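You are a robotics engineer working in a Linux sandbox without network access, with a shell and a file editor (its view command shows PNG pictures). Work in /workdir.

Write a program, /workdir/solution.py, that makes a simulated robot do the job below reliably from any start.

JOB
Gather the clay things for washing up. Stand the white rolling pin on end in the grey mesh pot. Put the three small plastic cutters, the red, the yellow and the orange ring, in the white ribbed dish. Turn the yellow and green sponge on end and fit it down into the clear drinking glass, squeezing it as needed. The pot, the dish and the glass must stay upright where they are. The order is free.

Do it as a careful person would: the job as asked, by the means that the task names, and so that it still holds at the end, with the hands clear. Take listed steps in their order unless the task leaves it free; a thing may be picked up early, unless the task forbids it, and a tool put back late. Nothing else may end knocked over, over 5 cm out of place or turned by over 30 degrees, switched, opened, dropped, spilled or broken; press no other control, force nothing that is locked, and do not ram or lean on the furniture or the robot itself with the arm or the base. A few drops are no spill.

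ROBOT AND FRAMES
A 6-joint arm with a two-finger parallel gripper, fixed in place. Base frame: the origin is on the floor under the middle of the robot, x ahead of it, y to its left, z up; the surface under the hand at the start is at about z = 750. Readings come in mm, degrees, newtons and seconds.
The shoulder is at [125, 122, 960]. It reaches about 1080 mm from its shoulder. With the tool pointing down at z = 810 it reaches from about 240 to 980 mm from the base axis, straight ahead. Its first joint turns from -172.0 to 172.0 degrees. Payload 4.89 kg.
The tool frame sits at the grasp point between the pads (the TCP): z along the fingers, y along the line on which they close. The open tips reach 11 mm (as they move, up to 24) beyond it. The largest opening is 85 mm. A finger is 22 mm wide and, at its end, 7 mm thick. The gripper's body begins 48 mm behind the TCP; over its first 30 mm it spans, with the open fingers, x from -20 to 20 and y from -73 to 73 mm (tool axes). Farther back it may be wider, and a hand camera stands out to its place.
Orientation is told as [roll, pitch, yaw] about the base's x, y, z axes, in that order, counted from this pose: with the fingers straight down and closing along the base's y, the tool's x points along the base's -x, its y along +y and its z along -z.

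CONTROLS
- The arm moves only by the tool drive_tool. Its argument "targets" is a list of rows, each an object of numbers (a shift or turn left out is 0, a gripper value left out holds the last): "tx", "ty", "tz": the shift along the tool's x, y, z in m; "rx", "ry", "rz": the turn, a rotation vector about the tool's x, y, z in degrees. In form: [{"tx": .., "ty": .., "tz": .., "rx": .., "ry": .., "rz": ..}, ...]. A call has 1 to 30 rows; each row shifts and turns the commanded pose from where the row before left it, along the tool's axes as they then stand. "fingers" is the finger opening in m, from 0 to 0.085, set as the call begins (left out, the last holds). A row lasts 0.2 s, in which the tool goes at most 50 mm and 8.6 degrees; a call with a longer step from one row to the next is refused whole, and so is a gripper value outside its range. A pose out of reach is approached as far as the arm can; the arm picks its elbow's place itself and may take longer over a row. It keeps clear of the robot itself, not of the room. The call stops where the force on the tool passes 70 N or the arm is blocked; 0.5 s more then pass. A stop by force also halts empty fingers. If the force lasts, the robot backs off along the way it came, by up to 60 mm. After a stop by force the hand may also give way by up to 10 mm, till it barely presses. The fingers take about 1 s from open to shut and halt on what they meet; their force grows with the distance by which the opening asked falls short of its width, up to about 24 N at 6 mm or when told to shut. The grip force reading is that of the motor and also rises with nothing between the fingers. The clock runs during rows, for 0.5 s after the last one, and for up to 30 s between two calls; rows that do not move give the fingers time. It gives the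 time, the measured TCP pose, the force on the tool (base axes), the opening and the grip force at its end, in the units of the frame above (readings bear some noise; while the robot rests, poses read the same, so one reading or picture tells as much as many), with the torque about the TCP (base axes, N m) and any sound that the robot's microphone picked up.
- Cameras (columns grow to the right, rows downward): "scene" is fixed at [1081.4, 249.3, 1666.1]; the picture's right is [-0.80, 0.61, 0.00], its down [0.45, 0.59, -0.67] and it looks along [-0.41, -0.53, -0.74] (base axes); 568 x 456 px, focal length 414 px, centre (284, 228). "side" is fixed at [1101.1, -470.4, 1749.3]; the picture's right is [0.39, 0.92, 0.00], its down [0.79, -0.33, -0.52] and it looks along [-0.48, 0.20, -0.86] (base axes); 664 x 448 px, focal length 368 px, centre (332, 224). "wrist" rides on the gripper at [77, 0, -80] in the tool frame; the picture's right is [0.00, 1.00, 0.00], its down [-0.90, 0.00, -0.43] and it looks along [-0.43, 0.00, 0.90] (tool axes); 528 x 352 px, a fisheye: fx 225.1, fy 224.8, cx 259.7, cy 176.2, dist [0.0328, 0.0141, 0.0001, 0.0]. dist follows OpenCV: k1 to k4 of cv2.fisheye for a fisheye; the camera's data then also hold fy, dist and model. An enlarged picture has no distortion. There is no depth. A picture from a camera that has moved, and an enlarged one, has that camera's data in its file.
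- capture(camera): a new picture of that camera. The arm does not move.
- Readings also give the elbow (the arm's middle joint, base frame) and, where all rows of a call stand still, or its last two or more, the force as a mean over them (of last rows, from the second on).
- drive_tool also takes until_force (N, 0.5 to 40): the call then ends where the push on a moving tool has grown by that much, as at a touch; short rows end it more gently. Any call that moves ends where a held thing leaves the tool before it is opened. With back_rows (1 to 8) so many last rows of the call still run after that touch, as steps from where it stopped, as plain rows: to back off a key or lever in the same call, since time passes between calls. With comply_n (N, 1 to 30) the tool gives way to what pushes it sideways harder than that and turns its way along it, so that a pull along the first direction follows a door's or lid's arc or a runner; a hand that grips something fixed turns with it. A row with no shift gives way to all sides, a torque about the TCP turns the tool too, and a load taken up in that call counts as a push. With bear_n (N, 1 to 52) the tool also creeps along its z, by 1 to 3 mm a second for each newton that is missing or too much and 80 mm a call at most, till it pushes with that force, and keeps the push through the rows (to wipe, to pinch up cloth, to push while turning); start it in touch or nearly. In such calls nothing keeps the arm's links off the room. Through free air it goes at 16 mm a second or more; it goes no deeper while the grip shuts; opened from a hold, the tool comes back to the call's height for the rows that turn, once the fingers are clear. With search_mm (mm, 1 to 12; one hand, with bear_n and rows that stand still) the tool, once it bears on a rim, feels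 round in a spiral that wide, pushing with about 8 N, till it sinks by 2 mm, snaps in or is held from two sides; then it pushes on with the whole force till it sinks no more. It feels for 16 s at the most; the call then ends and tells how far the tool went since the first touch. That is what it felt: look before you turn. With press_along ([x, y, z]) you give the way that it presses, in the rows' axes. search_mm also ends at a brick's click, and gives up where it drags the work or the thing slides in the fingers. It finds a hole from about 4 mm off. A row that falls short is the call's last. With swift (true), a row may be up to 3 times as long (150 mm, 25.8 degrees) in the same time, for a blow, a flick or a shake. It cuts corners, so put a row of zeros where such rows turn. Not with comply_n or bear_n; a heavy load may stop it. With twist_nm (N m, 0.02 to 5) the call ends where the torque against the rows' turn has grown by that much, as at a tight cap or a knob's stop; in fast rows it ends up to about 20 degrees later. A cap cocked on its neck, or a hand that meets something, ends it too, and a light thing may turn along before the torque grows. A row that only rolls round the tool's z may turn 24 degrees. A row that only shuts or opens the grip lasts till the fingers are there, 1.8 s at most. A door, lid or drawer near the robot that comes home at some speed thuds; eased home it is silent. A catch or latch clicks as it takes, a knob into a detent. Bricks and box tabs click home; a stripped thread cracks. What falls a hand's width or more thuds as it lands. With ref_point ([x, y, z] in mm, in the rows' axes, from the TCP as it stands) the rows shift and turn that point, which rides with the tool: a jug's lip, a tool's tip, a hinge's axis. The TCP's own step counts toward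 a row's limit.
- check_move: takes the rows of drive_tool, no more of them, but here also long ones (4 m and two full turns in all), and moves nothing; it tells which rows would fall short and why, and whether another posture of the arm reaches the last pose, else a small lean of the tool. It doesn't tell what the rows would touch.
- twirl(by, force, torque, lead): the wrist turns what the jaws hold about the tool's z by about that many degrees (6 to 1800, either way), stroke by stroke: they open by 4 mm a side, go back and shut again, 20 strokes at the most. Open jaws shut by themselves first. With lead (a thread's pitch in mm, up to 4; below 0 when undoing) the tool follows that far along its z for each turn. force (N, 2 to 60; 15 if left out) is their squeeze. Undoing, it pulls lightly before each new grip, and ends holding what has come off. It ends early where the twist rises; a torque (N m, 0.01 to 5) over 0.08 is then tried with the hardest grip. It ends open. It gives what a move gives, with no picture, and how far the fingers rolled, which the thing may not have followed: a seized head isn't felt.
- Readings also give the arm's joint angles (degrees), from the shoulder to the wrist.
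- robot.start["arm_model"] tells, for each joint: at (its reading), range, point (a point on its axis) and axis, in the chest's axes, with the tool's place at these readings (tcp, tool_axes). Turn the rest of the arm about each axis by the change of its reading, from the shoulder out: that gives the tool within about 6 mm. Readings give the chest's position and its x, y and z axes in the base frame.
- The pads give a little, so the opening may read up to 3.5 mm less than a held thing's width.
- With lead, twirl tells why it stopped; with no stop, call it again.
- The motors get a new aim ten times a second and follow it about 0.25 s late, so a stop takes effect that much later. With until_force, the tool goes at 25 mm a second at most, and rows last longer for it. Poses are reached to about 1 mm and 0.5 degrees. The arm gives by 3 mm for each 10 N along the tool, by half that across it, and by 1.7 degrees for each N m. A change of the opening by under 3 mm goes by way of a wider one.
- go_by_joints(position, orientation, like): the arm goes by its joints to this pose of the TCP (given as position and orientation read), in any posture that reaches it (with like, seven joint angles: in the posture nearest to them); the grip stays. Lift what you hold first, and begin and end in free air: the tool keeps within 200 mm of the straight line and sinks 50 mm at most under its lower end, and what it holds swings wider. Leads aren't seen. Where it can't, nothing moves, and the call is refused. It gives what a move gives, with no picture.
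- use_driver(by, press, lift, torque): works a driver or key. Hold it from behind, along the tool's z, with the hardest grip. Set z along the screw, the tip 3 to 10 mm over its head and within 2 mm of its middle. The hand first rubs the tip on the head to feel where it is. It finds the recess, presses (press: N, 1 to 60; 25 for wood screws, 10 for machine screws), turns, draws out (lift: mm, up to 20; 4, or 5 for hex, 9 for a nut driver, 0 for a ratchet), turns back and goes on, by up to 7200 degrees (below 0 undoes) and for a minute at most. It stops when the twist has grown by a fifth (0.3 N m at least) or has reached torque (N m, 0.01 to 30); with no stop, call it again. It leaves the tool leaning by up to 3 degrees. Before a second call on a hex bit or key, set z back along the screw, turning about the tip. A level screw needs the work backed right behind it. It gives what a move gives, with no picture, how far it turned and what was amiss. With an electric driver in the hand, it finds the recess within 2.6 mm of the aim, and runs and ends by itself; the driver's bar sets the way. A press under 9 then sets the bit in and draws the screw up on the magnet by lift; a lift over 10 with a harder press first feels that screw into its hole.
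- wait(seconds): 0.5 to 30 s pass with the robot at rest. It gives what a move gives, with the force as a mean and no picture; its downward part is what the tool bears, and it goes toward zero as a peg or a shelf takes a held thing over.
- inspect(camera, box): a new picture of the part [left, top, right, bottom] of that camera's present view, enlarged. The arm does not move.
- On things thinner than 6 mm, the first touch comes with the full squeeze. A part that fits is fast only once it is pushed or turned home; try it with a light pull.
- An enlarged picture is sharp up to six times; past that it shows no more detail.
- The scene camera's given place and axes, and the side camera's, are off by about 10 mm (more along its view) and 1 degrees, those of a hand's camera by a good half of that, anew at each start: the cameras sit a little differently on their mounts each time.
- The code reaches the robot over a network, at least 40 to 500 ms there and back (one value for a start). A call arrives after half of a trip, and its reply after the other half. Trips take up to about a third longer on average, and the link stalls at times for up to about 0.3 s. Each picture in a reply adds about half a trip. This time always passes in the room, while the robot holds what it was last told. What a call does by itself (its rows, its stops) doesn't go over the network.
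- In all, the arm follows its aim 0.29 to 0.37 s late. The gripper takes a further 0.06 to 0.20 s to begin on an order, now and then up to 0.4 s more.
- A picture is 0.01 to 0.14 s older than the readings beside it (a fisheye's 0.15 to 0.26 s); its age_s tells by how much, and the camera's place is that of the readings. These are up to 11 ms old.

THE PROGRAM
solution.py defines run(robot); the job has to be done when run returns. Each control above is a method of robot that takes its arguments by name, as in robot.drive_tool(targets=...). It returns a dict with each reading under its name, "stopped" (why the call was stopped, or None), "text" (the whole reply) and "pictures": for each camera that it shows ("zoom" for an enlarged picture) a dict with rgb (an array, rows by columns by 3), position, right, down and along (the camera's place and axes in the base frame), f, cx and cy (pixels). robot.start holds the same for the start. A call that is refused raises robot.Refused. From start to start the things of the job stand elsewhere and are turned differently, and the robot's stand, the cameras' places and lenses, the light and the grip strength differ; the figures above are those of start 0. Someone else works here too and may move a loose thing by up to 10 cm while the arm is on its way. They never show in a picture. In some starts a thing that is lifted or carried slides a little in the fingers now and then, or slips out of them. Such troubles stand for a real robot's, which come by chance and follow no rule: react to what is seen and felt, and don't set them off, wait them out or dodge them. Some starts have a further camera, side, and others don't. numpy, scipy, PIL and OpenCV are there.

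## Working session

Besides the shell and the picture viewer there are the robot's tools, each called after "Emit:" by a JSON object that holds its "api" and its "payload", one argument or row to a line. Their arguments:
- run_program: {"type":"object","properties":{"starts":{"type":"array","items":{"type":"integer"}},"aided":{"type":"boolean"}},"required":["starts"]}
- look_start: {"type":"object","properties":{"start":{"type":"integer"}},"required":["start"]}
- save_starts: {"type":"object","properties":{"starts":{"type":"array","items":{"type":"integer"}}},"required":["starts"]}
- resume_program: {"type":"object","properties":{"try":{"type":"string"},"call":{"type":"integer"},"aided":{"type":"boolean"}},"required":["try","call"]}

Start 0 reads:
clock: 0.0
position: [524.8, -97.9, 1060.6]
orientation: [0.0, 0.0, 0.0]
ft_force: [-0.7, 0.2, -0.6]
ft_torque: [0.0, -0.01, -0.05]
finger_gap: 85.4
finger_force: 0.2
joint angles: [-28.3, -3.8, 0.0, 105.8, 102.0, 90.0, -28.2]
elbow: [36.9, 20.9, 1388.0]
chest position: [-0.0, 0.2, 960.0]
chest axes: [[1.0, -0.0002, 0.0], [0.0002, 1.0, 0.0], [0.0, 0.0, 1.0]]
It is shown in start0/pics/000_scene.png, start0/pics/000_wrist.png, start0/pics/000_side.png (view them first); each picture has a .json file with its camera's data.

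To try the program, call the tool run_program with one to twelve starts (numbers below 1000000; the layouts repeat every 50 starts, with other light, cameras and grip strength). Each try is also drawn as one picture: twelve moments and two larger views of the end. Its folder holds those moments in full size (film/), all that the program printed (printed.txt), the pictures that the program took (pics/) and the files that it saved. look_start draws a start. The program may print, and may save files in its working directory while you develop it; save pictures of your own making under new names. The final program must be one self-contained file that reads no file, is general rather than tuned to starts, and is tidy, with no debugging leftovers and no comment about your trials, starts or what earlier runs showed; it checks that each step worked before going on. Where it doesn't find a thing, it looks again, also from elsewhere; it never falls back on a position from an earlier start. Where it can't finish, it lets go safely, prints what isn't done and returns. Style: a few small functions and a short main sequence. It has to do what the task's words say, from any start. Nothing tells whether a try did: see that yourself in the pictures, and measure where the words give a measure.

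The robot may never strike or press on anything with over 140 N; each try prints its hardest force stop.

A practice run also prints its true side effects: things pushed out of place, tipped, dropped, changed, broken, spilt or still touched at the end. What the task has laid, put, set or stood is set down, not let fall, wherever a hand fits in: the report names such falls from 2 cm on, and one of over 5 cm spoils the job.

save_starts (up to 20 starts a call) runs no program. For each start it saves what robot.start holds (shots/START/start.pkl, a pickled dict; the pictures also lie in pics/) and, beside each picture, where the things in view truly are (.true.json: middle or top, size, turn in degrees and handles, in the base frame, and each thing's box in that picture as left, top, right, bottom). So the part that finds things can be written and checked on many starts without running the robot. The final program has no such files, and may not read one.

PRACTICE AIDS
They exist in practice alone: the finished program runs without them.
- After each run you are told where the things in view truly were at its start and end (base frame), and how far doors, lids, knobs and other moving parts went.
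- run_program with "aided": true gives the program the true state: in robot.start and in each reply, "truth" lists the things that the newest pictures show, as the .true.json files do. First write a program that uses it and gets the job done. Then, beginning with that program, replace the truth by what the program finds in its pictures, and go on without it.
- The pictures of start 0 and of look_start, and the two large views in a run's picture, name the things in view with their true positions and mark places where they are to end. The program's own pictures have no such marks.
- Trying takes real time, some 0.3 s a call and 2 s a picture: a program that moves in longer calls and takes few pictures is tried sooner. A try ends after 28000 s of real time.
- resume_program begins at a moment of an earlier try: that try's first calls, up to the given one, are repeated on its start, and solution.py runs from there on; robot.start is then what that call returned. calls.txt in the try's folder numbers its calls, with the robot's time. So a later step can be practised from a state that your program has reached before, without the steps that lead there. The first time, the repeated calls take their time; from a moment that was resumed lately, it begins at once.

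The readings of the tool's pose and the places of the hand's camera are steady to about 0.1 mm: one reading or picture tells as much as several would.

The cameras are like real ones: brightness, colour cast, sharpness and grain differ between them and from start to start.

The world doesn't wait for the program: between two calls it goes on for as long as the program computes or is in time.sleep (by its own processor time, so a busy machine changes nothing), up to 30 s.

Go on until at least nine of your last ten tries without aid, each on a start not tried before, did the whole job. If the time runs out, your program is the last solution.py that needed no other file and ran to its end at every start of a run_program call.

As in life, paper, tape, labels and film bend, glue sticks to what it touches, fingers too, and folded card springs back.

```bash
cd /workdir; ls -laR . | head -50; cat start0/pics/*.json; nproc; free -g; python3 -c "import cv2, numpy, scipy; print(cv2.__version__, numpy.__version__, scipy.__version__)"; pip list 2>/dev/null
```

```text
.:
total 16
drwxr-xr-x  4 agent agent 4096 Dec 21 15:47 .
drwxr-xr-x 22 root  root  4096 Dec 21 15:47 ..
drwxr-xr-x  2 agent agent 4096 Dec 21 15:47 pics
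drwxr-xr-x  3 agent agent 4096 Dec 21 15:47 start0

./pics:
total 8
drwxr-xr-x 2 agent agent 4096 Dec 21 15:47 .
drwxr-xr-x 4 agent agent 4096 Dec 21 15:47 ..

./start0:
total 12
drwxr-xr-x 3 agent agent 4096 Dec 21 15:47 .
drwxr-xr-x 4 agent agent 4096 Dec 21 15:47 ..
drwxr-xr-x 2 agent agent 4096 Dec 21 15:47 pics

./start0/pics:
total 1116
drwxr-xr-x 2 agent agent   4096 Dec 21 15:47 .
drwxr-xr-x 3 agent agent   4096 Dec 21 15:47 ..
-rw-r--r-- 1 agent agent    192 Jan  1  1970 000_scene.json
-rw-r--r-- 1 agent agent 390044 Jan  1  1970 000_scene.png
-rw-r--r-- 1 agent agent    197 Jan  1  1970 000_side.json
-rw-r--r-- 1 agent agent 443079 Jan  1  1970 000_side.png
-rw-r--r-- 1 agent agent    267 Jan  1  1970 000_wrist.json
-rw-r--r-- 1 agent agent 282310 Jan  1  1970 000_wrist.png
{"position": [1081.4, 249.3, 1666.1], "right": [-0.796, 0.6054, 0.0], "down": [0.45, 0.5916, -0.669], "along": [-0.405, -0.5325, -0.7433], "f": 414.0, "cx": 284.0, "cy": 228.0, "age_s": 0.046}{"position": [1101.1, -470.4, 1749.3], "right": [0.3877, 0.9218, 0.0], "down": [0.7898, -0.3321, -0.5157], "along": [-0.4754, 0.1999, -0.8568], "f": 367.6, "cx": 332.0, "cy": 224.0, "age_s": 0.044}{"position": [447.3, -97.9, 1140.6], "right": [-0.0005, 1.0, -0.0004], "down": [0.9027, 0.0006, 0.4302], "along": [0.4302, -0.0001, -0.9027], "f": 225.1, "cx": 259.7, "cy": 176.2, "fy": 224.8, "dist": [0.0328, 0.0141, 0.0001, 0.0], "model": "fisheye", "age_s": 0.232}2
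               total        used        free      shared  buff/cache   available
Mem:               3           0           3           0           0           3
Swap:              0           0           0
4.12.0 2.3.5 1.16.1
```

View /workdir/start0/pics/000_scene.png

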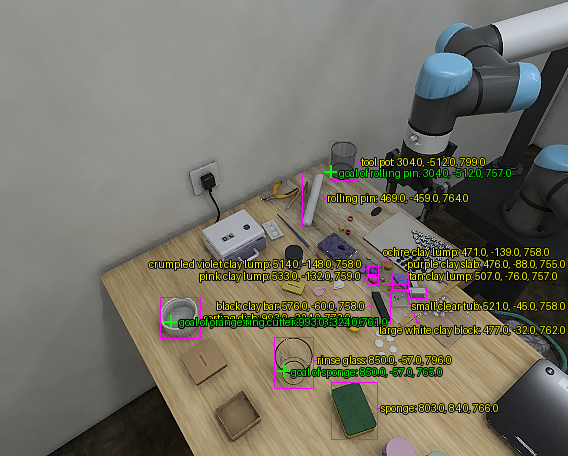

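View /workdir/start0/pics/000_wrist.png

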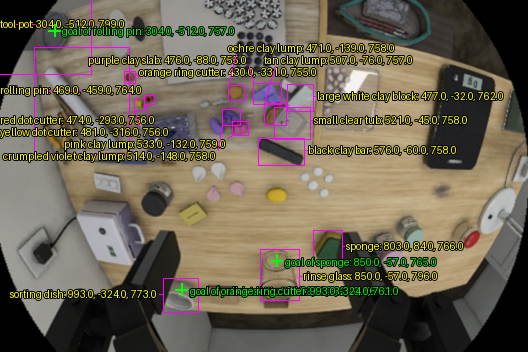

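View /workdir/start0/pics/000_side.png

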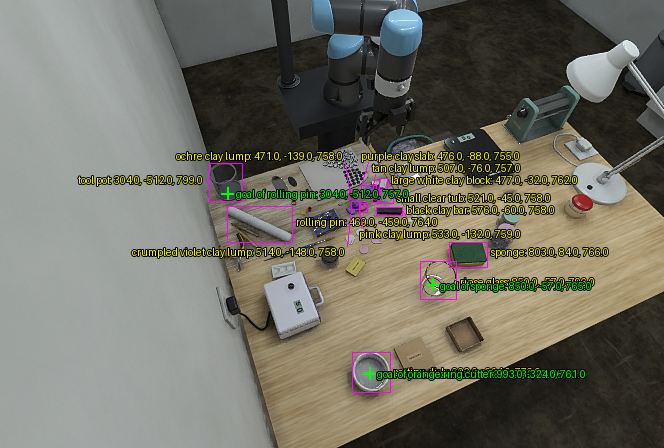

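Emit:
{"api": "save_starts", "payload": {
  "starts": [0,1,2,3,4,5,6,7,8,9,10,11,12,13,14,15,16,17,18,19]
}}

```text
shots/0: start.pkl, pics/000_scene.true.json, pics/000_wrist.true.json, pics/000_side.true.json
shots/1: start.pkl, pics/000_scene.true.json, pics/000_wrist.true.json, pics/000_side.true.json
shots/2: start.pkl, pics/000_scene.true.json, pics/000_wrist.true.json, pics/000_side.true.json
shots/3: start.pkl, pics/000_scene.true.json, pics/000_wrist.true.json, pics/000_side.true.json
shots/4: start.pkl, pics/000_scene.true.json, pics/000_wrist.true.json, pics/000_side.true.json
shots/5: start.pkl, pics/000_scene.true.json, pics/000_wrist.true.json, pics/000_side.true.json
shots/6: start.pkl, pics/000_scene.true.json, pics/000_wrist.true.json, pics/000_side.true.json
shots/7: start.pkl, pics/000_scene.true.json, pics/000_wrist.true.json, pics/000_side.true.json
shots/8: start.pkl, pics/000_scene.true.json, pics/000_wrist.true.json, pics/000_side.true.json
shots/9: start.pkl, pics/000_scene.true.json, pics/000_wrist.true.json, pics/000_side.true.json
shots/10: start.pkl, pics/000_scene.true.json, pics/000_wrist.true.json, pics/000_side.true.json
shots/11: start.pkl, pics/000_scene.true.json, pics/000_wrist.true.json, pics/000_side.true.json
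shots/12: start.pkl, pics/000_scene.true.json, pics/000_wrist.true.json, pics/000_side.true.json
shots/13: start.pkl, pics/000_scene.true.json, pics/000_wrist.true.json, pics/000_side.true.json
shots/14: start.pkl, pics/000_scene.true.json, pics/000_wrist.true.json, pics/000_side.true.json
shots/15: start.pkl, pics/000_scene.true.json, pics/000_wrist.true.json, pics/000_side.true.json
shots/16: start.pkl, pics/000_scene.true.json, pics/000_wrist.true.json, pics/000_side.true.json
shots/17: start.pkl, pics/000_scene.true.json, pics/000_wrist.true.json, pics/000_side.true.json
shots/18: start.pkl, pics/000_scene.true.json, pics/000_wrist.true.json, pics/000_side.true.json
shots/19: start.pkl, pics/000_scene.true.json, pics/000_wrist.true.json, pics/000_side.true.json
```

```bash
cd /workdir; ls shots/0 shots/0/pics; cat shots/0/pics/000_scene.true.json; echo; cat shots/0/pics/000_wrist.true.json; echo; python3 -c "
import pickle
s=pickle.load(open('shots/0/start.pkl','rb'))
for k,v in s.items():
    if k=='pictures':
        for c,p in v.items(): print(c,{a:(b.shape if a=='rgb' else b) for a,b in p.items()})
    else: print(k,':',v)
"
```

```text
shots/0:
pics
start.pkl

shots/0/pics:
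000_scene.json
000_scene.png
000_scene.true.json
000_side.json
000_side.png
000_side.true.json
000_wrist.json
000_wrist.png
000_wrist.true.json
{"time_s": 0.0, "things": [{"name": "rolling pin", "centre": [469.0, -459.0, 764.0], "size": [225.0, 28.0, 28.0], "yaw": 41.0, "tilt": 0, "foot_top_z": [750.0, 778.0], "box": [302, 173, 323, 227]}, {"name": "tool pot", "centre": [304.0, -512.0, 799.0], "size": [80.0, 80.0, 98.0], "yaw": 10.0, "tilt": 0, "foot_top_z": [750.0, 848.0], "box": [329, 141, 357, 180]}, {"name": "red dot cutter", "centre": [474.0, -293.0, 756.0], "size": [18.0, 13.0, 13.0], "yaw": -90.0, "tilt": 0, "foot_top_z": [750.0, 763.0]}, {"name": "sorting dish", "centre": [993.0, -324.0, 773.0], "size": [90.0, 88.0, 46.0], "yaw": -70.0, "tilt": 0, "foot_top_z": [750.0, 796.0], "box": [160, 297, 200, 338]}, {"name": "yellow dot cutter", "centre": [481.0, -316.0, 756.0], "size": [13.0, 16.0, 13.0], "yaw": -105.0, "tilt": 90, "foot_top_z": [750.0, 763.0]}, {"name": "orange ring cutter", "centre": [430.0, -331.0, 755.0], "size": [18.0, 17.0, 10.0], "yaw": 100.0, "tilt": 0, "foot_top_z": [750.0, 759.0]}, {"name": "sponge", "centre": [803.0, 84.0, 766.0], "corners": [[846.0, 116.0, 753.0], [790.0, 136.0, 767.0], [760.0, 52.0, 779.0], [816.0, 32.0, 767.0]], "top_z": 782.0, "box": [331, 382, 377, 439]}, {"name": "rinse glass", "centre": [850.0, -57.0, 796.0], "size": [80.0, 78.0, 92.0], "yaw": 122.0, "tilt": 0, "foot_top_z": [750.0, 842.0], "box": [274, 337, 313, 388]}, {"name": "pink clay lump", "centre": [533.0, -132.0, 759.0], "corners": [[541.0, -121.0, 760.0], [524.0, -122.0, 760.0], [522.0, -138.0, 757.0], [541.0, -143.0, 760.0]], "top_z": 769.0, "box": [367, 274, 378, 284]}, {"name": "tan clay lump", "centre": [507.0, -76.0, 757.0], "corners": [[525.0, -81.0, 755.0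], [498.0, -57.0, 755.0], [490.0, -69.0, 755.0], [520.0, -91.0, 758.0]], "top_z": 766.0, "box": [387, 284, 405, 293]}, {"name": "crumpled violet clay lump", "centre": [514.0, -148.0, 758.0], "corners": [[525.0, -154.0, 756.0], [516.0, -133.0, 759.0], [500.0, -152.0, 760.0], [507.0, -162.0, 757.0]], "top_z": 767.0, "box": [368, 266, 378, 276]}, {"name": "large white clay block", "centre": [477.0, -32.0, 762.0], "corners": [[495.0, -37.0, 760.0], [467.0, -15.0, 762.0], [457.0, -26.0, 756.0], [485.0, -49.0, 760.0]], "top_z": 774.0, "box": [408, 287, 426, 298]}, {"name": "small clear tub", "centre": [521.0, -45.0, 758.0], "size": [47.0, 43.0, 16.0], "yaw": -125.0, "tilt": 0, "foot_top_z": [750.0, 766.0], "box": [391, 290, 411, 307]}, {"name": "black clay bar", "centre": [576.0, -60.0, 758.0], "corners": [[599.0, -28.0, 760.0], [584.0, -21.0, 755.0], [551.0, -94.0, 755.0], [567.0, -101.0, 759.0]], "top_z": 765.0, "box": [371, 291, 390, 323]}, {"name": "purple clay slab", "centre": [476.0, -88.0, 755.0], "corners": [[486.0, -107.0, 759.0], [483.0, -64.0, 756.0], [456.0, -80.0, 756.0], [477.0, -111.0, 761.0]], "top_z": 761.0, "box": [392, 273, 408, 289]}, {"name": "ochre clay lump", "centre": [471.0, -139.0, 758.0], "corners": [[480.0, -133.0, 757.0], [465.0, -127.0, 758.0], [460.0, -146.0, 759.0], [478.0, -149.0, 757.0]], "top_z": 767.0, "box": [383, 261, 393, 271]}]}
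{"time_s": 0.0, "things": [{"name": "rolling pin", "centre": [469.0, -459.0, 764.0], "size": [225.0, 28.0, 28.0], "yaw": 41.0, "tilt": 0, "foot_top_z": [750.0, 778.0], "box": [34, 47, 129, 154]}, {"name": "tool pot", "centre": [304.0, -512.0, 799.0], "size": [80.0, 80.0, 98.0], "yaw": 10.0, "tilt": 0, "foot_top_z": [750.0, 848.0], "box": [-1, -28, 91, 74]}, {"name": "red dot cutter", "centre": [474.0, -293.0, 756.0], "size": [18.0, 13.0, 13.0], "yaw": -90.0, "tilt": 0, "foot_top_z": [750.0, 763.0], "box": [144, 95, 154, 104]}, {"name": "sorting dish", "centre": [993.0, -324.0, 773.0], "size": [90.0, 88.0, 46.0], "yaw": -70.0, "tilt": 0, "foot_top_z": [750.0, 796.0], "box": [163, 278, 198, 312]}, {"name": "yellow dot cutter", "centre": [481.0, -316.0, 756.0], "size": [13.0, 16.0, 13.0], "yaw": -105.0, "tilt": 90, "foot_top_z": [750.0, 763.0], "box": [134, 98, 144, 110]}, {"name": "orange ring cutter", "centre": [430.0, -331.0, 755.0], "size": [18.0, 17.0, 10.0], "yaw": 100.0, "tilt": 0, "foot_top_z": [750.0, 759.0], "box": [124, 71, 135, 83]}, {"name": "sponge", "centre": [803.0, 84.0, 766.0], "corners": [[846.0, 116.0, 753.0], [790.0, 136.0, 767.0], [760.0, 52.0, 779.0], [816.0, 32.0, 767.0]], "top_z": 782.0, "box": [313, 230, 342, 264]}, {"name": "rinse glass", "centre": [850.0, -57.0, 796.0], "size": [80.0, 78.0, 92.0], "yaw": 122.0, "tilt": 0, "foot_top_z": [750.0, 842.0], "box": [260, 249, 299, 300]}, {"name": "pink clay lump", "centre": [533.0, -132.0, 759.0], "corners": [[541.0, -121.0, 760.0], [524.0, -122.0, 760.0], [522.0, -138.0, 757.0], [541.0, -143.0, 760.0]], "top_z": 769.0, "box": [232, 121, 248, 135]}, {"name": "tan clay lump", "centre": [507.0, -76.0, 757.0], "corners": [[525.0, -81.0, 755.0], [498.0, -57.0, 755.0], [490.0, -69.0, 755.0], [520.0, -91.0, 758.0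]], "top_z": 766.0, "box": [264, 103, 286, 125]}, {"name": "crumpled violet clay lump", "centre": [514.0, -148.0, 758.0], "corners": [[525.0, -154.0, 756.0], [516.0, -133.0, 759.0], [500.0, -152.0, 760.0], [507.0, -162.0, 757.0]], "top_z": 767.0, "box": [222, 109, 240, 125]}, {"name": "large white clay block", "centre": [477.0, -32.0, 762.0], "corners": [[495.0, -37.0, 760.0], [467.0, -15.0, 762.0], [457.0, -26.0, 756.0], [485.0, -49.0, 760.0]], "top_z": 774.0, "box": [287, 84, 313, 111]}, {"name": "small clear tub", "centre": [521.0, -45.0, 758.0], "size": [47.0, 43.0, 16.0], "yaw": -125.0, "tilt": 0, "foot_top_z": [750.0, 766.0], "box": [274, 107, 310, 139]}, {"name": "black clay bar", "centre": [576.0, -60.0, 758.0], "corners": [[599.0, -28.0, 760.0], [584.0, -21.0, 755.0], [551.0, -94.0, 755.0], [567.0, -101.0, 759.0]], "top_z": 765.0, "box": [258, 138, 304, 165]}, {"name": "purple clay slab", "centre": [476.0, -88.0, 755.0], "corners": [[486.0, -107.0, 759.0], [483.0, -64.0, 756.0], [456.0, -80.0, 756.0], [477.0, -111.0, 761.0]], "top_z": 761.0, "box": [253, 83, 281, 104]}, {"name": "ochre clay lump", "centre": [471.0, -139.0, 758.0], "corners": [[480.0, -133.0, 757.0], [465.0, -127.0, 758.0], [460.0, -146.0, 759.0], [478.0, -149.0, 757.0]], "top_z": 767.0, "box": [228, 85, 244, 100]}]}
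stopped : None
text : clock: 0.0
position: [524.8, -97.9, 1060.6]
orientation: [0.0, 0.0, 0.0]
ft_force: [-0.7, 0.2, -0.6]
ft_torque: [0.0, -0.01, -0.05]
finger_gap: 85.4
finger_force: 0.2
joint angles: [-28.3, -3.8, 0.0, 105.8, 102.0, 90.0, -28.2]
elbow: [36.9, 20.9, 1388.0]
chest position: [-0.0, 0.2, 960.0]
chest axes: [[1.0, -0.0002, 0.0], [0.0002, 1.0, 0.0], [0.0, 0.0, 1.0]]
clock : 0.0
position : [524.8, -97.9, 1060.6]
orientation : [0.0, 0.0, 0.0]
ft_force : [-0.7, 0.2, -0.6]
ft_torque : [0.0, -0.01, -0.05]
finger_gap : 85.4
finger_force : 0.2
joint angles : [-28.3, -3.8, 0.0, 105.8, 102.0, 90.0, -28.2]
elbow : [36.9, 20.9, 1388.0]
chest position : [-0.0, 0.2, 960.0]
chest axes : [[1.0, -0.0002, 0.0], [0.0002, 1.0, 0.0], [0.0, 0.0, 1.0]]
scene {'position': array([1081.4,  249.3, 1666.1]), 'right': array([-0.796 ,  0.6054,  0.    ]), 'down': array([ 0.45  ,  0.5916, -0.669 ]), 'along': array([-0.405 , -0.5325, -0.7433]), 'f': 414.0, 'cx': 284.0, 'cy': 228.0, 'age_s': 0.046, 'rgb': (456, 568, 3)}
wrist {'position': array([ 447.3,  -97.9, 1140.6]), 'right': array([-5.e-04,  1.e+00, -4.e-04]), 'down': array([9.027e-01, 6.000e-04, 4.302e-01]), 'along': array([ 4.302e-01, -1.000e-04, -9.027e-01]), 'f': 225.1, 'cx': 259.7, 'cy': 176.2, 'fy': 224.8, 'dist': array([0.0328, 0.0141, 0.0001, 0.    ]), 'model': 'fisheye', 'age_s': 0.232, 'rgb': (352, 528, 3)}
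side {'position': array([1101.1, -470.4, 1749.3]), 'right': array([0.3877, 0.9218, 0.    ]), 'down': array([ 0.7898, -0.3321, -0.5157]), 'along': array([-0.4754,  0.1999, -0.8568]), 'f': 367.6, 'cx': 332.0, 'cy': 224.0, 'age_s': 0.044, 'rgb': (448, 664, 3)}
arm_model : {'at': [-28.26, -3.76, 0.0, 105.75, 101.99, 90.0, -28.24], 'range': [[-170.0, 170.0], [-95.0, 112.0], [0.0, 0.0], [2.0, 164.0], [-66.0, 273.0], [-170.0, 170.0], [-175.0, 175.0]], 'point': [[60.0, 0.0, 0.0], [125.3, 121.6, 0.0], [125.3, 121.6, 0.0], [38.7, 19.4, 424.1], [376.5, -162.2, 342.7], [436.6, -50.3, 342.7], [524.7, -97.6, 242.7]], 'axis': [[0.0, 0.0, 1.0], [0.4734, 0.8808, 0.0], [0.0, 0.0, 0.0], [0.4734, 0.8808, 0.0], [-0.4734, -0.8808, 0.0], [-0.8808, 0.4734, 0.0], [0.0, -0.0001, -1.0]], 'slides': [False, False, False, False, False, False, False], 'tcp': [524.7, -97.6, 100.6], 'tool_axes': [[-1.0, 0.0003, 0.0], [0.0003, 1.0, -0.0001], [0.0, -0.0001, -1.0]]}
```

Emit:
{"api": "save_starts", "payload": {
  "starts": [20,21,22,23,24,25,26,27,28,29]
}}

```text
shots/20: start.pkl, pics/000_scene.true.json, pics/000_wrist.true.json, pics/000_side.true.json
shots/21: start.pkl, pics/000_scene.true.json, pics/000_wrist.true.json, pics/000_side.true.json
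shots/22: start.pkl, pics/000_scene.true.json, pics/000_wrist.true.json, pics/000_side.true.json
shots/23: start.pkl, pics/000_scene.true.json, pics/000_wrist.true.json, pics/000_side.true.json
shots/24: start.pkl, pics/000_scene.true.json, pics/000_wrist.true.json, pics/000_side.true.json
shots/25: start.pkl, pics/000_scene.true.json, pics/000_wrist.true.json, pics/000_side.true.json
shots/26: start.pkl, pics/000_scene.true.json, pics/000_wrist.true.json, pics/000_side.true.json
shots/27: start.pkl, pics/000_scene.true.json, pics/000_wrist.true.json, pics/000_side.true.json
shots/28: start.pkl, pics/000_scene.true.json, pics/000_wrist.true.json, pics/000_side.true.json
shots/29: start.pkl, pics/000_scene.true.json, pics/000_wrist.true.json, pics/000_side.true.json
```

```bash
cd /workdir; mkdir -p tools scratch; cat > tools/tab.py <<'E'
import pickle, json, glob, numpy as np, sys
names=['rolling pin','tool pot','red dot cutter','yellow dot cutter','orange ring cutter','sorting dish','sponge','rinse glass']
def truth(i):
    T={}
    for f in glob.glob(f'/workdir/shots/{i}/pics/*.true.json'):
        for t in json.load(open(f))['things']: T[t['name']]=t
    return T
if __name__=='__main__':
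  for n in names:
    print(n)
    for i in range(30):
        t=truth(i).get(n)
        if t is None: print(i,None); continue
        if 'corners' in t:
            c=np.array(t['corners']); e=c[1]-c[0]; f=c[2]-c[1]
            print(i,t['centre'],round(np.hypot(*e[:2])),round(np.hypot(*f[:2])),round(np.degrees(np.arctan2(e[1],e[0]))),t['top_z'])
        else: print(i,t['centre'],t['size'],t['yaw'],t['tilt'],t['foot_top_z'])
  for i in range(30):
    s=pickle.load(open(f'shots/{i}/start.pkl','rb'))
    print(i,s['position'],s['orientation'],s['chest position'],[(c,p['rgb'].shape[:2],round(p['f']),p['position'].round().tolist()) for c,p in s['pictures'].items() if c!='wrist'], s['pictures']['wrist']['f'])
E
python3 tools/tab.py | sed 's/\.0//g'
```

```text
rolling pin
0 [469, -459, 764] [225, 28, 28] 41 0 [750, 778]
1 [569, -459, 764] [225, 28, 28] 41 0 [750, 778]
2 [569, -409, 764] [225, 28, 28] 41 0 [750, 778]
3 [569, -409, 764] [225, 28, 28] 41 0 [750, 778]
4 [519, -509, 764] [225, 28, 28] 41 0 [750, 778]
5 [469, -659, 764] [225, 28, 28] 41 0 [750, 778]
6 [469, -459, 764] [225, 28, 28] 41 0 [750, 778]
7 [519, -409, 764] [225, 28, 28] 41 0 [750, 778]
8 [519, -509, 764] [225, 28, 28] 41 0 [750, 778]
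9 [569, -409, 764] [225, 28, 28] 41 0 [750, 778]
10 [569, -509, 764] [225, 28, 28] 41 0 [750, 778]
11 [519, -459, 764] [225, 28, 28] 41 0 [750, 778]
12 [619, -459, 764] [225, 28, 28] 41 0 [750, 778]
13 [519, -459, 764] [225, 28, 28] 41 0 [750, 778]
14 [519, -459, 764] [225, 28, 28] 41 0 [750, 778]
15 [619, -509, 764] [225, 28, 28] 41 0 [750, 778]
16 [569, -509, 764] [225, 28, 28] 41 0 [750, 778]
17 [569, -459, 764] [225, 28, 28] 41 0 [750, 778]
18 [569, -509, 764] [225, 28, 28] 41 0 [750, 778]
19 [569, -509, 764] [225, 28, 28] 41 0 [750, 778]
20 [519, -409, 764] [225, 28, 28] 41 0 [750, 778]
21 [619, -509, 764] [225, 28, 28] 41 0 [750, 778]
22 [519, -459, 764] [225, 28, 28] 41 0 [750, 778]
23 [519, -459, 764] [225, 28, 28] 41 0 [750, 778]
24 [619, -459, 764] [225, 28, 28] 41 0 [750, 778]
25 [569, -459, 764] [225, 28, 28] 41 0 [750, 778]
26 [519, -459, 764] [225, 28, 28] 41 0 [750, 778]
27 [469, -359, 764] [225, 28, 28] 41 0 [750, 778]
28 [619, -409, 764] [225, 28, 28] 41 0 [750, 778]
29 [519, -409, 764] [225, 28, 28] 41 0 [750, 778]
tool pot
0 [304, -512, 799] [80, 80, 98] 10 0 [750, 848]
1 [410, -449, 799] [80, 80, 98] -161 0 [750, 848]
2 [430, -410, 799] [80, 80, 98] -90 0 [750, 848]
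3 [417, -424, 799] [80, 80, 98] -3 0 [750, 848]
4 [360, -560, 799] [80, 80, 98] 174 0 [750, 848]
5 [330, -660, 799] [80, 80, 98] -90 0 [750, 848]
6 [308, -440, 799] [80, 80, 98] 96 0 [750, 848]
7 [359, -472, 799] [80, 80, 98] -96 0 [750, 848]
8 [359, -564, 799] [80, 80, 98] -164 0 [750, 848]
9 [430, -410, 799] [80, 80, 98] -90 0 [750, 848]
10 [410, -574, 799] [80, 80, 98] -21 0 [750, 848]
11 [359, -480, 799] [80, 80, 98] -94 0 [750, 848]
12 [469, -503, 799] [80, 80, 98] 174 0 [750, 848]
13 [352, -437, 799] [80, 80, 98] -4 0 [750, 848]
14 [380, -460, 799] [80, 80, 98] -90 0 [750, 848]
15 [480, -510, 799] [80, 80, 98] -90 0 [750, 848]
16 [416, -520, 799] [80, 80, 98] -79 0 [750, 848]
17 [414, -519, 799] [80, 80, 98] -169 0 [750, 848]
18 [430, -510, 799] [80, 80, 98] -90 0 [750, 848]
19 [430, -510, 799] [80, 80, 98] -90 0 [750, 848]
20 [358, -398, 799] [80, 80, 98] -77 0 [750, 848]
21 [480, -510, 799] [80, 80, 98] -90 0 [750, 848]
22 [369, -478, 799] [80, 80, 98] 91 0 [750, 848]
23 [363, -455, 799] [80, 80, 98] 107 0 [750, 848]
24 [480, -460, 799] [80, 80, 98] -90 0 [750, 848]
25 [430, -460, 799] [80, 80, 98] -90 0 [750, 848]
26 [356, -439, 799] [80, 80, 98] 0 0 [750, 848]
27 [308, -383, 799] [80, 80, 98] 77 0 [750, 848]
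28 [469, -484, 799] [80, 80, 98] -1 0 [750, 848]
29 [359, -427, 799] [80, 80, 98] 86 0 [750, 848]
red dot cutter
0 [474, -293, 756] [18, 13, 13] -90 0 [750, 763]
1 None
2 [574, -243, 756] [18, 13, 13] -90 0 [750, 763]
3 [574, -243, 756] [18, 13, 13] -90 0 [750, 763]
4 [524, -343, 756] [18, 13, 13] -90 0 [750, 763]
5 [474, -493, 756] [18, 13, 13] -90 0 [750, 763]
6 [474, -293, 756] [18, 13, 13] -90 0 [750, 763]
7 [524, -243, 756] [18, 13, 13] -90 0 [750, 763]
8 None
9 [574, -243, 756] [18, 13, 13] -90 0 [750, 763]
10 [574, -343, 756] [18, 13, 13] -90 0 [750, 763]
11 [524, -293, 756] [18, 13, 13] -90 0 [750, 763]
12 [624, -293, 756] [18, 13, 13] -90 0 [750, 763]
13 [524, -293, 756] [18, 13, 13] -90 0 [750, 763]
14 [524, -293, 756] [18, 13, 13] -90 0 [750, 763]
15 [624, -343, 756] [18, 13, 13] -90 0 [750, 763]
16 [574, -343, 756] [18, 13, 13] -90 0 [750, 763]
17 [574, -293, 756] [18, 13, 13] -90 0 [750, 763]
18 [574, -343, 756] [18, 13, 13] -90 0 [750, 763]
19 [574, -343, 756] [18, 13, 13] -90 0 [750, 763]
20 [524, -243, 756] [18, 13, 13] -90 0 [750, 763]
21 [624, -343, 756] [18, 13, 13] -90 0 [750, 763]
22 [524, -293, 756] [18, 13, 13] -90 0 [750, 763]
23 None
24 [624, -293, 756] [18, 13, 13] -90 0 [750, 763]
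25 [574, -293, 756] [18, 13, 13] -90 0 [750, 763]
26 [524, -293, 756] [18, 13, 13] -90 0 [750, 763]
27 [474, -193, 756] [18, 13, 13] -90 0 [750, 763]
28 [624, -243, 756] [18, 13, 13] -90 0 [750, 763]
29 [524, -243, 756] [18, 13, 13] -90 0 [750, 763]
yellow dot cutter
0 [481, -316, 756] [13, 16, 13] -105 90 [750, 763]
1 [581, -316, 756] [13, 16, 13] -105 90 [750, 763]
2 [581, -266, 756] [13, 16, 13] -105 90 [750, 763]
3 [581, -266, 756] [13, 16, 13] -105 90 [750, 763]
4 [530, -366, 756] [13, 16, 13] -105 90 [750, 763]
5 [481, -516, 756] [13, 16, 13] -105 90 [750, 763]
6 [481, -316, 756] [13, 16, 13] -105 90 [750, 763]
7 [531, -266, 756] [13, 16, 13] -105 90 [750, 763]
8 None
9 [581, -266, 756] [13, 16, 13] -105 90 [750, 763]
10 [581, -366, 756] [13, 16, 13] -105 90 [750, 763]
11 [531, -316, 756] [13, 16, 13] -105 90 [750, 763]
12 [631, -316, 756] [13, 16, 13] -105 90 [750, 763]
13 [531, -316, 756] [13, 16, 13] -105 90 [750, 763]
14 [531, -316, 756] [13, 16, 13] -105 90 [750, 763]
15 [631, -366, 756] [13, 16, 13] -105 90 [750, 763]
16 [580, -366, 756] [13, 16, 13] -105 90 [750, 763]
17 [581, -316, 756] [13, 16, 13] -105 90 [750, 763]
18 [580, -366, 756] [13, 16, 13] -105 90 [750, 763]
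19 [580, -366, 756] [13, 16, 13] -105 90 [750, 763]
20 [531, -266, 756] [13, 16, 13] -105 90 [750, 763]
21 [631, -366, 756] [13, 16, 13] -105 90 [750, 763]
22 [531, -316, 756] [13, 16, 13] -105 90 [750, 763]
23 None
24 [631, -316, 756] [13, 16, 13] -105 90 [750, 763]
25 None
26 [531, -316, 756] [13, 16, 13] -105 90 [750, 763]
27 [481, -216, 756] [13, 16, 13] -105 90 [750, 763]
28 [631, -266, 756] [13, 16, 13] -105 90 [750, 763]
29 [531, -266, 756] [13, 16, 13] -105 90 [750, 763]
orange ring cutter
0 [430, -331, 755] [18, 17, 10] 100 0 [750, 759]
1 None
2 [447, -476, 755] [18, 17, 10] -122 0 [750, 759]
3 [426, -350, 755] [18, 17, 10] -62 0 [750, 759]
4 [481, -358, 755] [18, 17, 10] -89 0 [750, 759]
5 [412, -543, 755] [18, 17, 10] -78 0 [750, 759]
6 [292, -279, 755] [18, 17, 10] 44 0 [750, 759]
7 [471, -266, 755] [18, 17, 10] 141 0 [750, 759]
8 None
9 [451, -475, 755] [18, 17, 10] -156 0 [750, 759]
10 [414, -450, 755] [18, 17, 10] 16 0 [750, 759]
11 [457, -278, 755] [18, 17, 10] -97 0 [750, 759]
12 [541, -309, 755] [18, 17, 10] -159 0 [750, 759]
13 [453, -293, 755] [18, 17, 10] -93 0 [750, 759]
14 [357, -295, 755] [18, 17, 10] 95 0 [750, 759]
15 [547, -359, 755] [18, 17, 10] -67 0 [750, 759]
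16 [516, -375, 755] [18, 17, 10] -139 0 [750, 759]
17 [540, -296, 755] [18, 17, 10] -9 0 [750, 759]
18 [382, -447, 755] [18, 17, 10] -12 0 [750, 759]
19 [504, -397, 755] [18, 17, 10] 67 0 [750, 759]
20 [336, -284, 755] [18, 17, 10] -171 0 [750, 759]
21 [566, -335, 755] [18, 17, 10] -21 0 [750, 759]
22 [359, -280, 755] [18, 17, 10] -132 0 [750, 759]
23 [480, -334, 755] [18, 17, 10] -6 0 [750, 759]
24 [558, -289, 755] [18, 17, 10] 144 0 [750, 759]
25 [381, -295, 755] [18, 17, 10] 6 0 [750, 759]
26 [452, -304, 755] [18, 17, 10] -118 0 [750, 759]
27 [446, -226, 755] [18, 17, 10] -55 0 [750, 759]
28 [578, -235, 755] [18, 17, 10] 80 0 [750, 759]
29 [376, -339, 755] [18, 17, 10] -127 0 [750, 759]
sorting dish
0 [993, -324, 773] [90, 88, 46] -70 0 [750, 796]
1 [995, -110, 773] [90, 88, 46] 169 0 [750, 796]
2 [930, -240, 773] [90, 88, 46] 40 0 [750, 796]
3 [998, -240, 773] [90, 88, 46] -90 0 [750, 796]
4 [1028, -355, 773] [90, 88, 46] -172 0 [750, 796]
5 [896, -247, 773] [90, 88, 46] 75 0 [750, 796]
6 [950, -335, 773] [90, 88, 46] -116 0 [750, 796]
7 [915, -150, 773] [90, 88, 46] 7 0 [750, 796]
8 [927, -193, 773] [90, 88, 46] -131 0 [750, 796]
9 [913, -137, 773] [90, 88, 46] 178 0 [750, 796]
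10 [956, -369, 773] [90, 88, 46] 109 0 [750, 796]
11 [856, -285, 773] [90, 88, 46] 81 0 [750, 796]
12 [1025, -77, 773] [90, 88, 46] 50 0 [750, 796]
13 [984, -344, 773] [90, 88, 46] -125 0 [750, 796]
14 [869, -311, 773] [90, 88, 46] 131 0 [750, 796]
15 [1037, -347, 773] [90, 88, 46] -3 0 [750, 796]
16 [939, -248, 773] [90, 88, 46] 106 0 [750, 796]
17 [948, -192, 773] [90, 88, 46] 136 0 [750, 796]
18 [932, -233, 773] [90, 88, 46] 22 0 [750, 796]
19 [966, -97, 773] [90, 88, 46] 11 0 [750, 796]
20 [957, -293, 773] [90, 88, 46] 143 0 [750, 796]
21 [972, -222, 773] [90, 88, 46] -49 0 [750, 796]
22 [904, -242, 773] [90, 88, 46] 41 0 [750, 796]
23 [915, -228, 773] [90, 88, 46] 35 0 [750, 796]
24 [1028, 7, 773] [90, 88, 46] 90 0 [750, 796]
25 [984, -251, 773] [90, 88, 46] -52 0 [750, 796]
26 [929, -296, 773] [90, 88, 46] 163 0 [750, 796]
27 [949, -224, 773] [90, 88, 46] 8 0 [750, 796]
28 [1022, -10, 773] [90, 88, 46] -151 0 [750, 796]
29 [925, -146, 773] [90, 88, 46] 22 0 [750, 796]
sponge
0 [803, 84, 766] 59 89 160 782
1 [904, 47, 766] 60 90 129 782
2 [1004, -37, 766] 60 90 175 782
3 [733, 131, 766] 60 89 91 782
4 [736, 98, 766] 90 60 119 782
5 [946, -104, 766] 89 60 177 782
6 [860, -34, 766] 59 89 177 782
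7 [691, 231, 766] 59 90 106 782
8 [966, 215, 766] 59 89 158 782
9 [938, 94, 766] 61 90 121 782
10 [699, 108, 766] 60 90 159 782
11 [949, 153, 766] 60 89 177 782
12 [1059, 67, 766] 89 60 128 782
13 [685, 135, 766] 89 60 89 782
14 [957, 143, 766] 90 60 113 782
15 [1040, -7, 766] 60 90 173 782
16 [837, -85, 766] 60 90 105 782
17 [965, 14, 766] 60 90 165 782
18 [710, 112, 766] 60 90 175 782
19 [731, 79, 766] 59 90 144 782
20 [683, 195, 766] 59 90 178 782
21 [815, 44, 766] 90 60 163 782
22 [750, 122, 766] 59 90 90 782
23 [1014, 123, 766] 90 60 159 782
24 [920, 31, 766] 89 59 90 782
25 [1013, 209, 766] 60 89 114 782
26 [953, 132, 766] 90 59 152 782
27 [931, 218, 766] 60 90 169 782
28 [1040, 306, 766] 60 90 169 782
29 [785, 95, 766] 89 59 93 782
rinse glass
0 [850, -57, 796] [80, 78, 92] 122 0 [750, 842]
1 [984, -267, 796] [80, 78, 92] 163 0 [750, 842]
2 [889, 61, 796] [80, 78, 92] 110 0 [750, 842]
3 [886, -38, 796] [80, 78, 92] 115 0 [750, 842]
4 [943, -130, 796] [80, 78, 92] 27 0 [750, 842]
5 [782, -210, 796] [80, 78, 92] 10 0 [750, 842]
6 [744, 43, 796] [80, 78, 92] 83 0 [750, 842]
7 [843, -13, 796] [80, 78, 92] 39 0 [750, 842]
8 [792, -133, 796] [80, 78, 92] -136 0 [750, 842]
9 [708, 150, 796] [80, 78, 92] -108 0 [750, 842]
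10 [989, -209, 796] [80, 78, 92] -142 0 [750, 842]
11 [833, -76, 796] [80, 78, 92] -1 0 [750, 842]
12 [886, -47, 796] [80, 78, 92] -85 0 [750, 842]
13 [827, -59, 796] [80, 78, 92] 164 0 [750, 842]
14 [863, -64, 796] [80, 78, 92] 116 0 [750, 842]
15 [997, -231, 796] [80, 78, 92] 11 0 [750, 842]
16 [985, 22, 796] [80, 78, 92] 177 0 [750, 842]
17 [843, -30, 796] [80, 78, 92] -119 0 [750, 842]
18 [984, -23, 796] [80, 78, 92] 65 0 [750, 842]
19 [833, -174, 796] [80, 78, 92] -179 0 [750, 842]
20 [873, 3, 796] [80, 78, 92] 75 0 [750, 842]
21 [965, 9, 796] [80, 78, 92] 131 0 [750, 842]
22 [915, -60, 796] [80, 78, 92] 33 0 [750, 842]
23 [912, -98, 796] [80, 78, 92] -8 0 [750, 842]
24 [1045, -189, 796] [80, 78, 92] 0 0 [750, 842]
25 [1004, 54, 796] [80, 78, 92] -84 0 [750, 842]
26 [925, -104, 796] [80, 78, 92] 113 0 [750, 842]
27 [774, 43, 796] [80, 78, 92] -52 0 [750, 842]
28 [781, 168, 796] [80, 78, 92] -67 0 [750, 842]
29 [887, 143, 796] [80, 78, 92] 58 0 [750, 842]
0 [524.8, -97.9, 1060.6] [0, 0, 0] [-0, 0.2, 960] [('scene', (456, 568), 414, [1081, 249, 1666]), ('side', (448, 664), 368, [1101, -470, 1749])] 225.1
1 [207.9, -520.5, 1127.7] [0, 0, 0] [-0, -0.2, 960.1] [('scene', (456, 568), 453, [811, 411, 1666]), ('side', (448, 664), 542, [1514, -140, 1920])] 225.1
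2 [458.9, -149.7, 1060.7] [0, 0, 0] [0.2, -0.1, 959.8] [('scene', (456, 568), 381, [1094, 108, 1691]), ('side', (448, 664), 615, [1615, -34, 2288])] 225.1
3 [560.2, 12, 1070.1] [0, 0, 0] [0.1, -0.1, 960.2] [('scene', (456, 568), 400, [1309, -241, 1574]), ('side', (448, 664), 555, [408, 535, 1541])] 225.1
4 [585.6, -106.9, 1105.9] [0, 0, 0] [-0.1, -0.1, 959.8] [('scene', (456, 568), 427, [-26, -496, 1666]), ('side', (448, 664), 379, [1296, -220, 1666])] 225.1
5 [136, -508.4, 1124.2] [0, 0, 0] [-0.1, 0.1, 960] [('scene', (456, 568), 626, [-389, -538, 1148]), ('side', (448, 664), 425, [939, 363, 1438])] 225.1
6 [478.3, -72.4, 1061] [-0.1, 0, 0.1] [0.2, 0, 960] [('scene', (456, 568), 507, [1120, 424, 1440]), ('side', (448, 664), 608, [1694, -159, 1611])] 225.1
7 [558.2, -48.5, 1154.2] [0, 0, 0] [0.1, 0.1, 960.1] [('scene', (456, 568), 498, [383, 520, 1667]), ('side', (448, 664), 398, [1080, 13, 1755])] 225.1
8 [308.5, -315.7, 1163.5] [0, 0, 0] [-0.3, 0.1, 960] [('scene', (456, 568), 395, [615, 442, 1788]), ('side', (448, 664), 424, [1186, -215, 1788])] 225.1
9 [546.9, -123, 1154.1] [0, 0, 0] [-0.1, -0, 959.9] [('scene', (456, 568), 422, [1158, -199, 1677]), ('side', (448, 664), 599, [1098, 773, 1683])] 225.1
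10 [560.5, -6.7, 1158.3] [0, 0, 0] [0, -0.1, 960.1] [('scene', (456, 568), 399, [1209, -236, 1704]), ('side', (448, 664), 388, [848, 313, 1704])] 225.1
11 [450.4, 198.3, 1162.1] [0, 0, 0] [0.3, 0, 959.9] [('scene', (456, 568), 498, [1308, 328, 1949]), ('side', (448, 664), 389, [1035, 542, 1447])] 225.1
12 [559.1, 42.8, 1167.5] [0, -0.1, 0] [-0.1, -0.1, 960] [('scene', (456, 568), 585, [1215, 747, 1678]), ('side', (448, 664), 535, [455, 567, 1488])] 225.1
13 [404.3, -341.5, 1121.5] [0, 0, 0] [0.1, -0.1, 959.8] [('scene', (456, 568), 415, [1222, -380, 1679]), ('side', (448, 664), 479, [784, 458, 1680])] 225.1
14 [340.9, -425.7, 1114] [0, 0, 0] [0.2, 0, 960.1] [('scene', (456, 568), 445, [1351, -172, 1548]), ('side', (448, 664), 394, [865, 554, 1548])] 225.1
15 [357.3, -431.5, 1136] [0, 0, 0] [-0, 0.1, 960] [('scene', (456, 568), 626, [457, 791, 1650]), ('side', (448, 664), 414, [1123, 402, 1422])] 225.1
16 [522, -291.7, 1095.8] [0, 0, 0] [-0.1, -0.1, 959.9] [('scene', (456, 568), 443, [1066, 426, 1446]), ('side', (448, 664), 615, [1686, -467, 1627])] 225.1
17 [433.9, -474.6, 1089.3] [0, 0, 0] [-0.1, -0.2, 960.1] [('scene', (456, 568), 585, [347, 320, 1662]), ('side', (448, 664), 507, [1176, -476, 1661])] 225.1
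18 [353, -265, 1150.8] [0, 0, 0] [0.1, 0.1, 959.8] [('scene', (456, 568), 412, [1255, 156, 1480]), ('side', (448, 664), 454, [505, 536, 1481])] 225.1
19 [399.6, -290, 1165.1] [0, 0, 0] [-0.1, -0.1, 960.1] [('scene', (456, 568), 618, [-196, -524, 1266]), ('side', (448, 664), 443, [1211, 251, 1451])] 225.1
20 [467.7, -140.9, 1107.6] [0, 0, 0] [0, 0.2, 959.9] [('scene', (456, 568), 511, [850, 659, 1472]), ('side', (448, 664), 510, [1294, 212, 1516])] 225.1
21 [396.4, -260, 1086.2] [0, 0, 0] [0.1, 0.1, 960.1] [('scene', (456, 568), 419, [329, 465, 1414]), ('side', (448, 664), 435, [1352, 67, 1413])] 225.1
22 [494.2, 126.9, 1095.4] [0, 0, 0] [0, 0.1, 959.9] [('scene', (456, 568), 412, [1087, -416, 1673]), ('side', (448, 664), 399, [921, 178, 1716])] 225.1
23 [343, -341.7, 1163.9] [0, 0, 0] [-0, 0, 959.9] [('scene', (456, 568), 376, [1208, 296, 1602]), ('side', (448, 664), 466, [686, 585, 1603])] 225.1
24 [429.1, -255.1, 1146] [0, 0, 0] [-0, -0, 959.9] [('scene', (456, 568), 626, [1046, 764, 1655]), ('side', (448, 664), 486, [351, 474, 1465])] 225.1
25 [357.5, -305.8, 1159.6] [0, 0, 0] [-0, -0, 959.8] [('scene', (456, 568), 386, [901, 516, 1685]), ('side', (448, 664), 448, [1316, -462, 1623])] 225.1
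26 [500.8, 175.1, 1117.1] [0, 0, 0] [-0, -0, 960.1] [('scene', (456, 568), 354, [1064, 109, 1762]), ('side', (448, 664), 547, [1322, -381, 2045])] 225.1
27 [543.9, -135.5, 1100.3] [0, -0.1, 0] [-0.1, -0, 960.1] [('scene', (456, 568), 459, [416, 742, 1476]), ('side', (448, 664), 374, [1159, -247, 1703])] 225.1
28 [396, 262.7, 1080] [0, 0, 0] [0.1, 0.1, 960.1] [('scene', (456, 568), 444, [570, 541, 1776]), ('side', (448, 664), 347, [1199, 233, 1776])] 225.1
29 [413.8, -382.5, 1093.7] [0, 0, 0] [0, -0.1, 960] [('scene', (456, 568), 410, [956, 381, 1643]), ('side', (448, 664), 608, [1636, -1, 1657])] 225.1
```

```bash
cd /workdir; cat > tools/mont.py <<'E'
import sys, cv2, numpy as np
def mont(files, out, cols=3, scale=1.0, labels=True):
    ims=[cv2.imread(f) if isinstance(f,str) else f for f in files]
    ims=[cv2.resize(i,None,fx=scale,fy=scale,interpolation=cv2.INTER_CUBIC if scale>1 else cv2.INTER_AREA) for i in ims]
    h=max(i.shape[0] for i in ims); w=max(i.shape[1] for i in ims)
    rows=(len(ims)+cols-1)//cols
    M=np.zeros((rows*h,cols*w,3),np.uint8)
    for k,i in enumerate(ims):
        r,c=divmod(k,cols); M[r*h:r*h+i.shape[0],c*w:c*w+i.shape[1]]=i
        if labels and isinstance(files[k],str): cv2.putText(M,'/'.join(files[k].split('/')[-3:])[-40:],(c*w+3,r*h+12),0,0.4,(0,255,255),1)
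    cv2.imwrite(out,M)
if __name__=='__main__':
    mont(sys.argv[4:],sys.argv[1],int(sys.argv[2]),float(sys.argv[3]))
E
python3 tools/mont.py scratch/m.png 3 1 shots/{1,2,3,4,5,8,12,24,28}/pics/000_scene.png
python3 tools/mont.py scratch/m2.png 3 1 shots/{1,2,3,4,5,8,12,24,28}/pics/000_wrist.png
```

```text
(no output)
```

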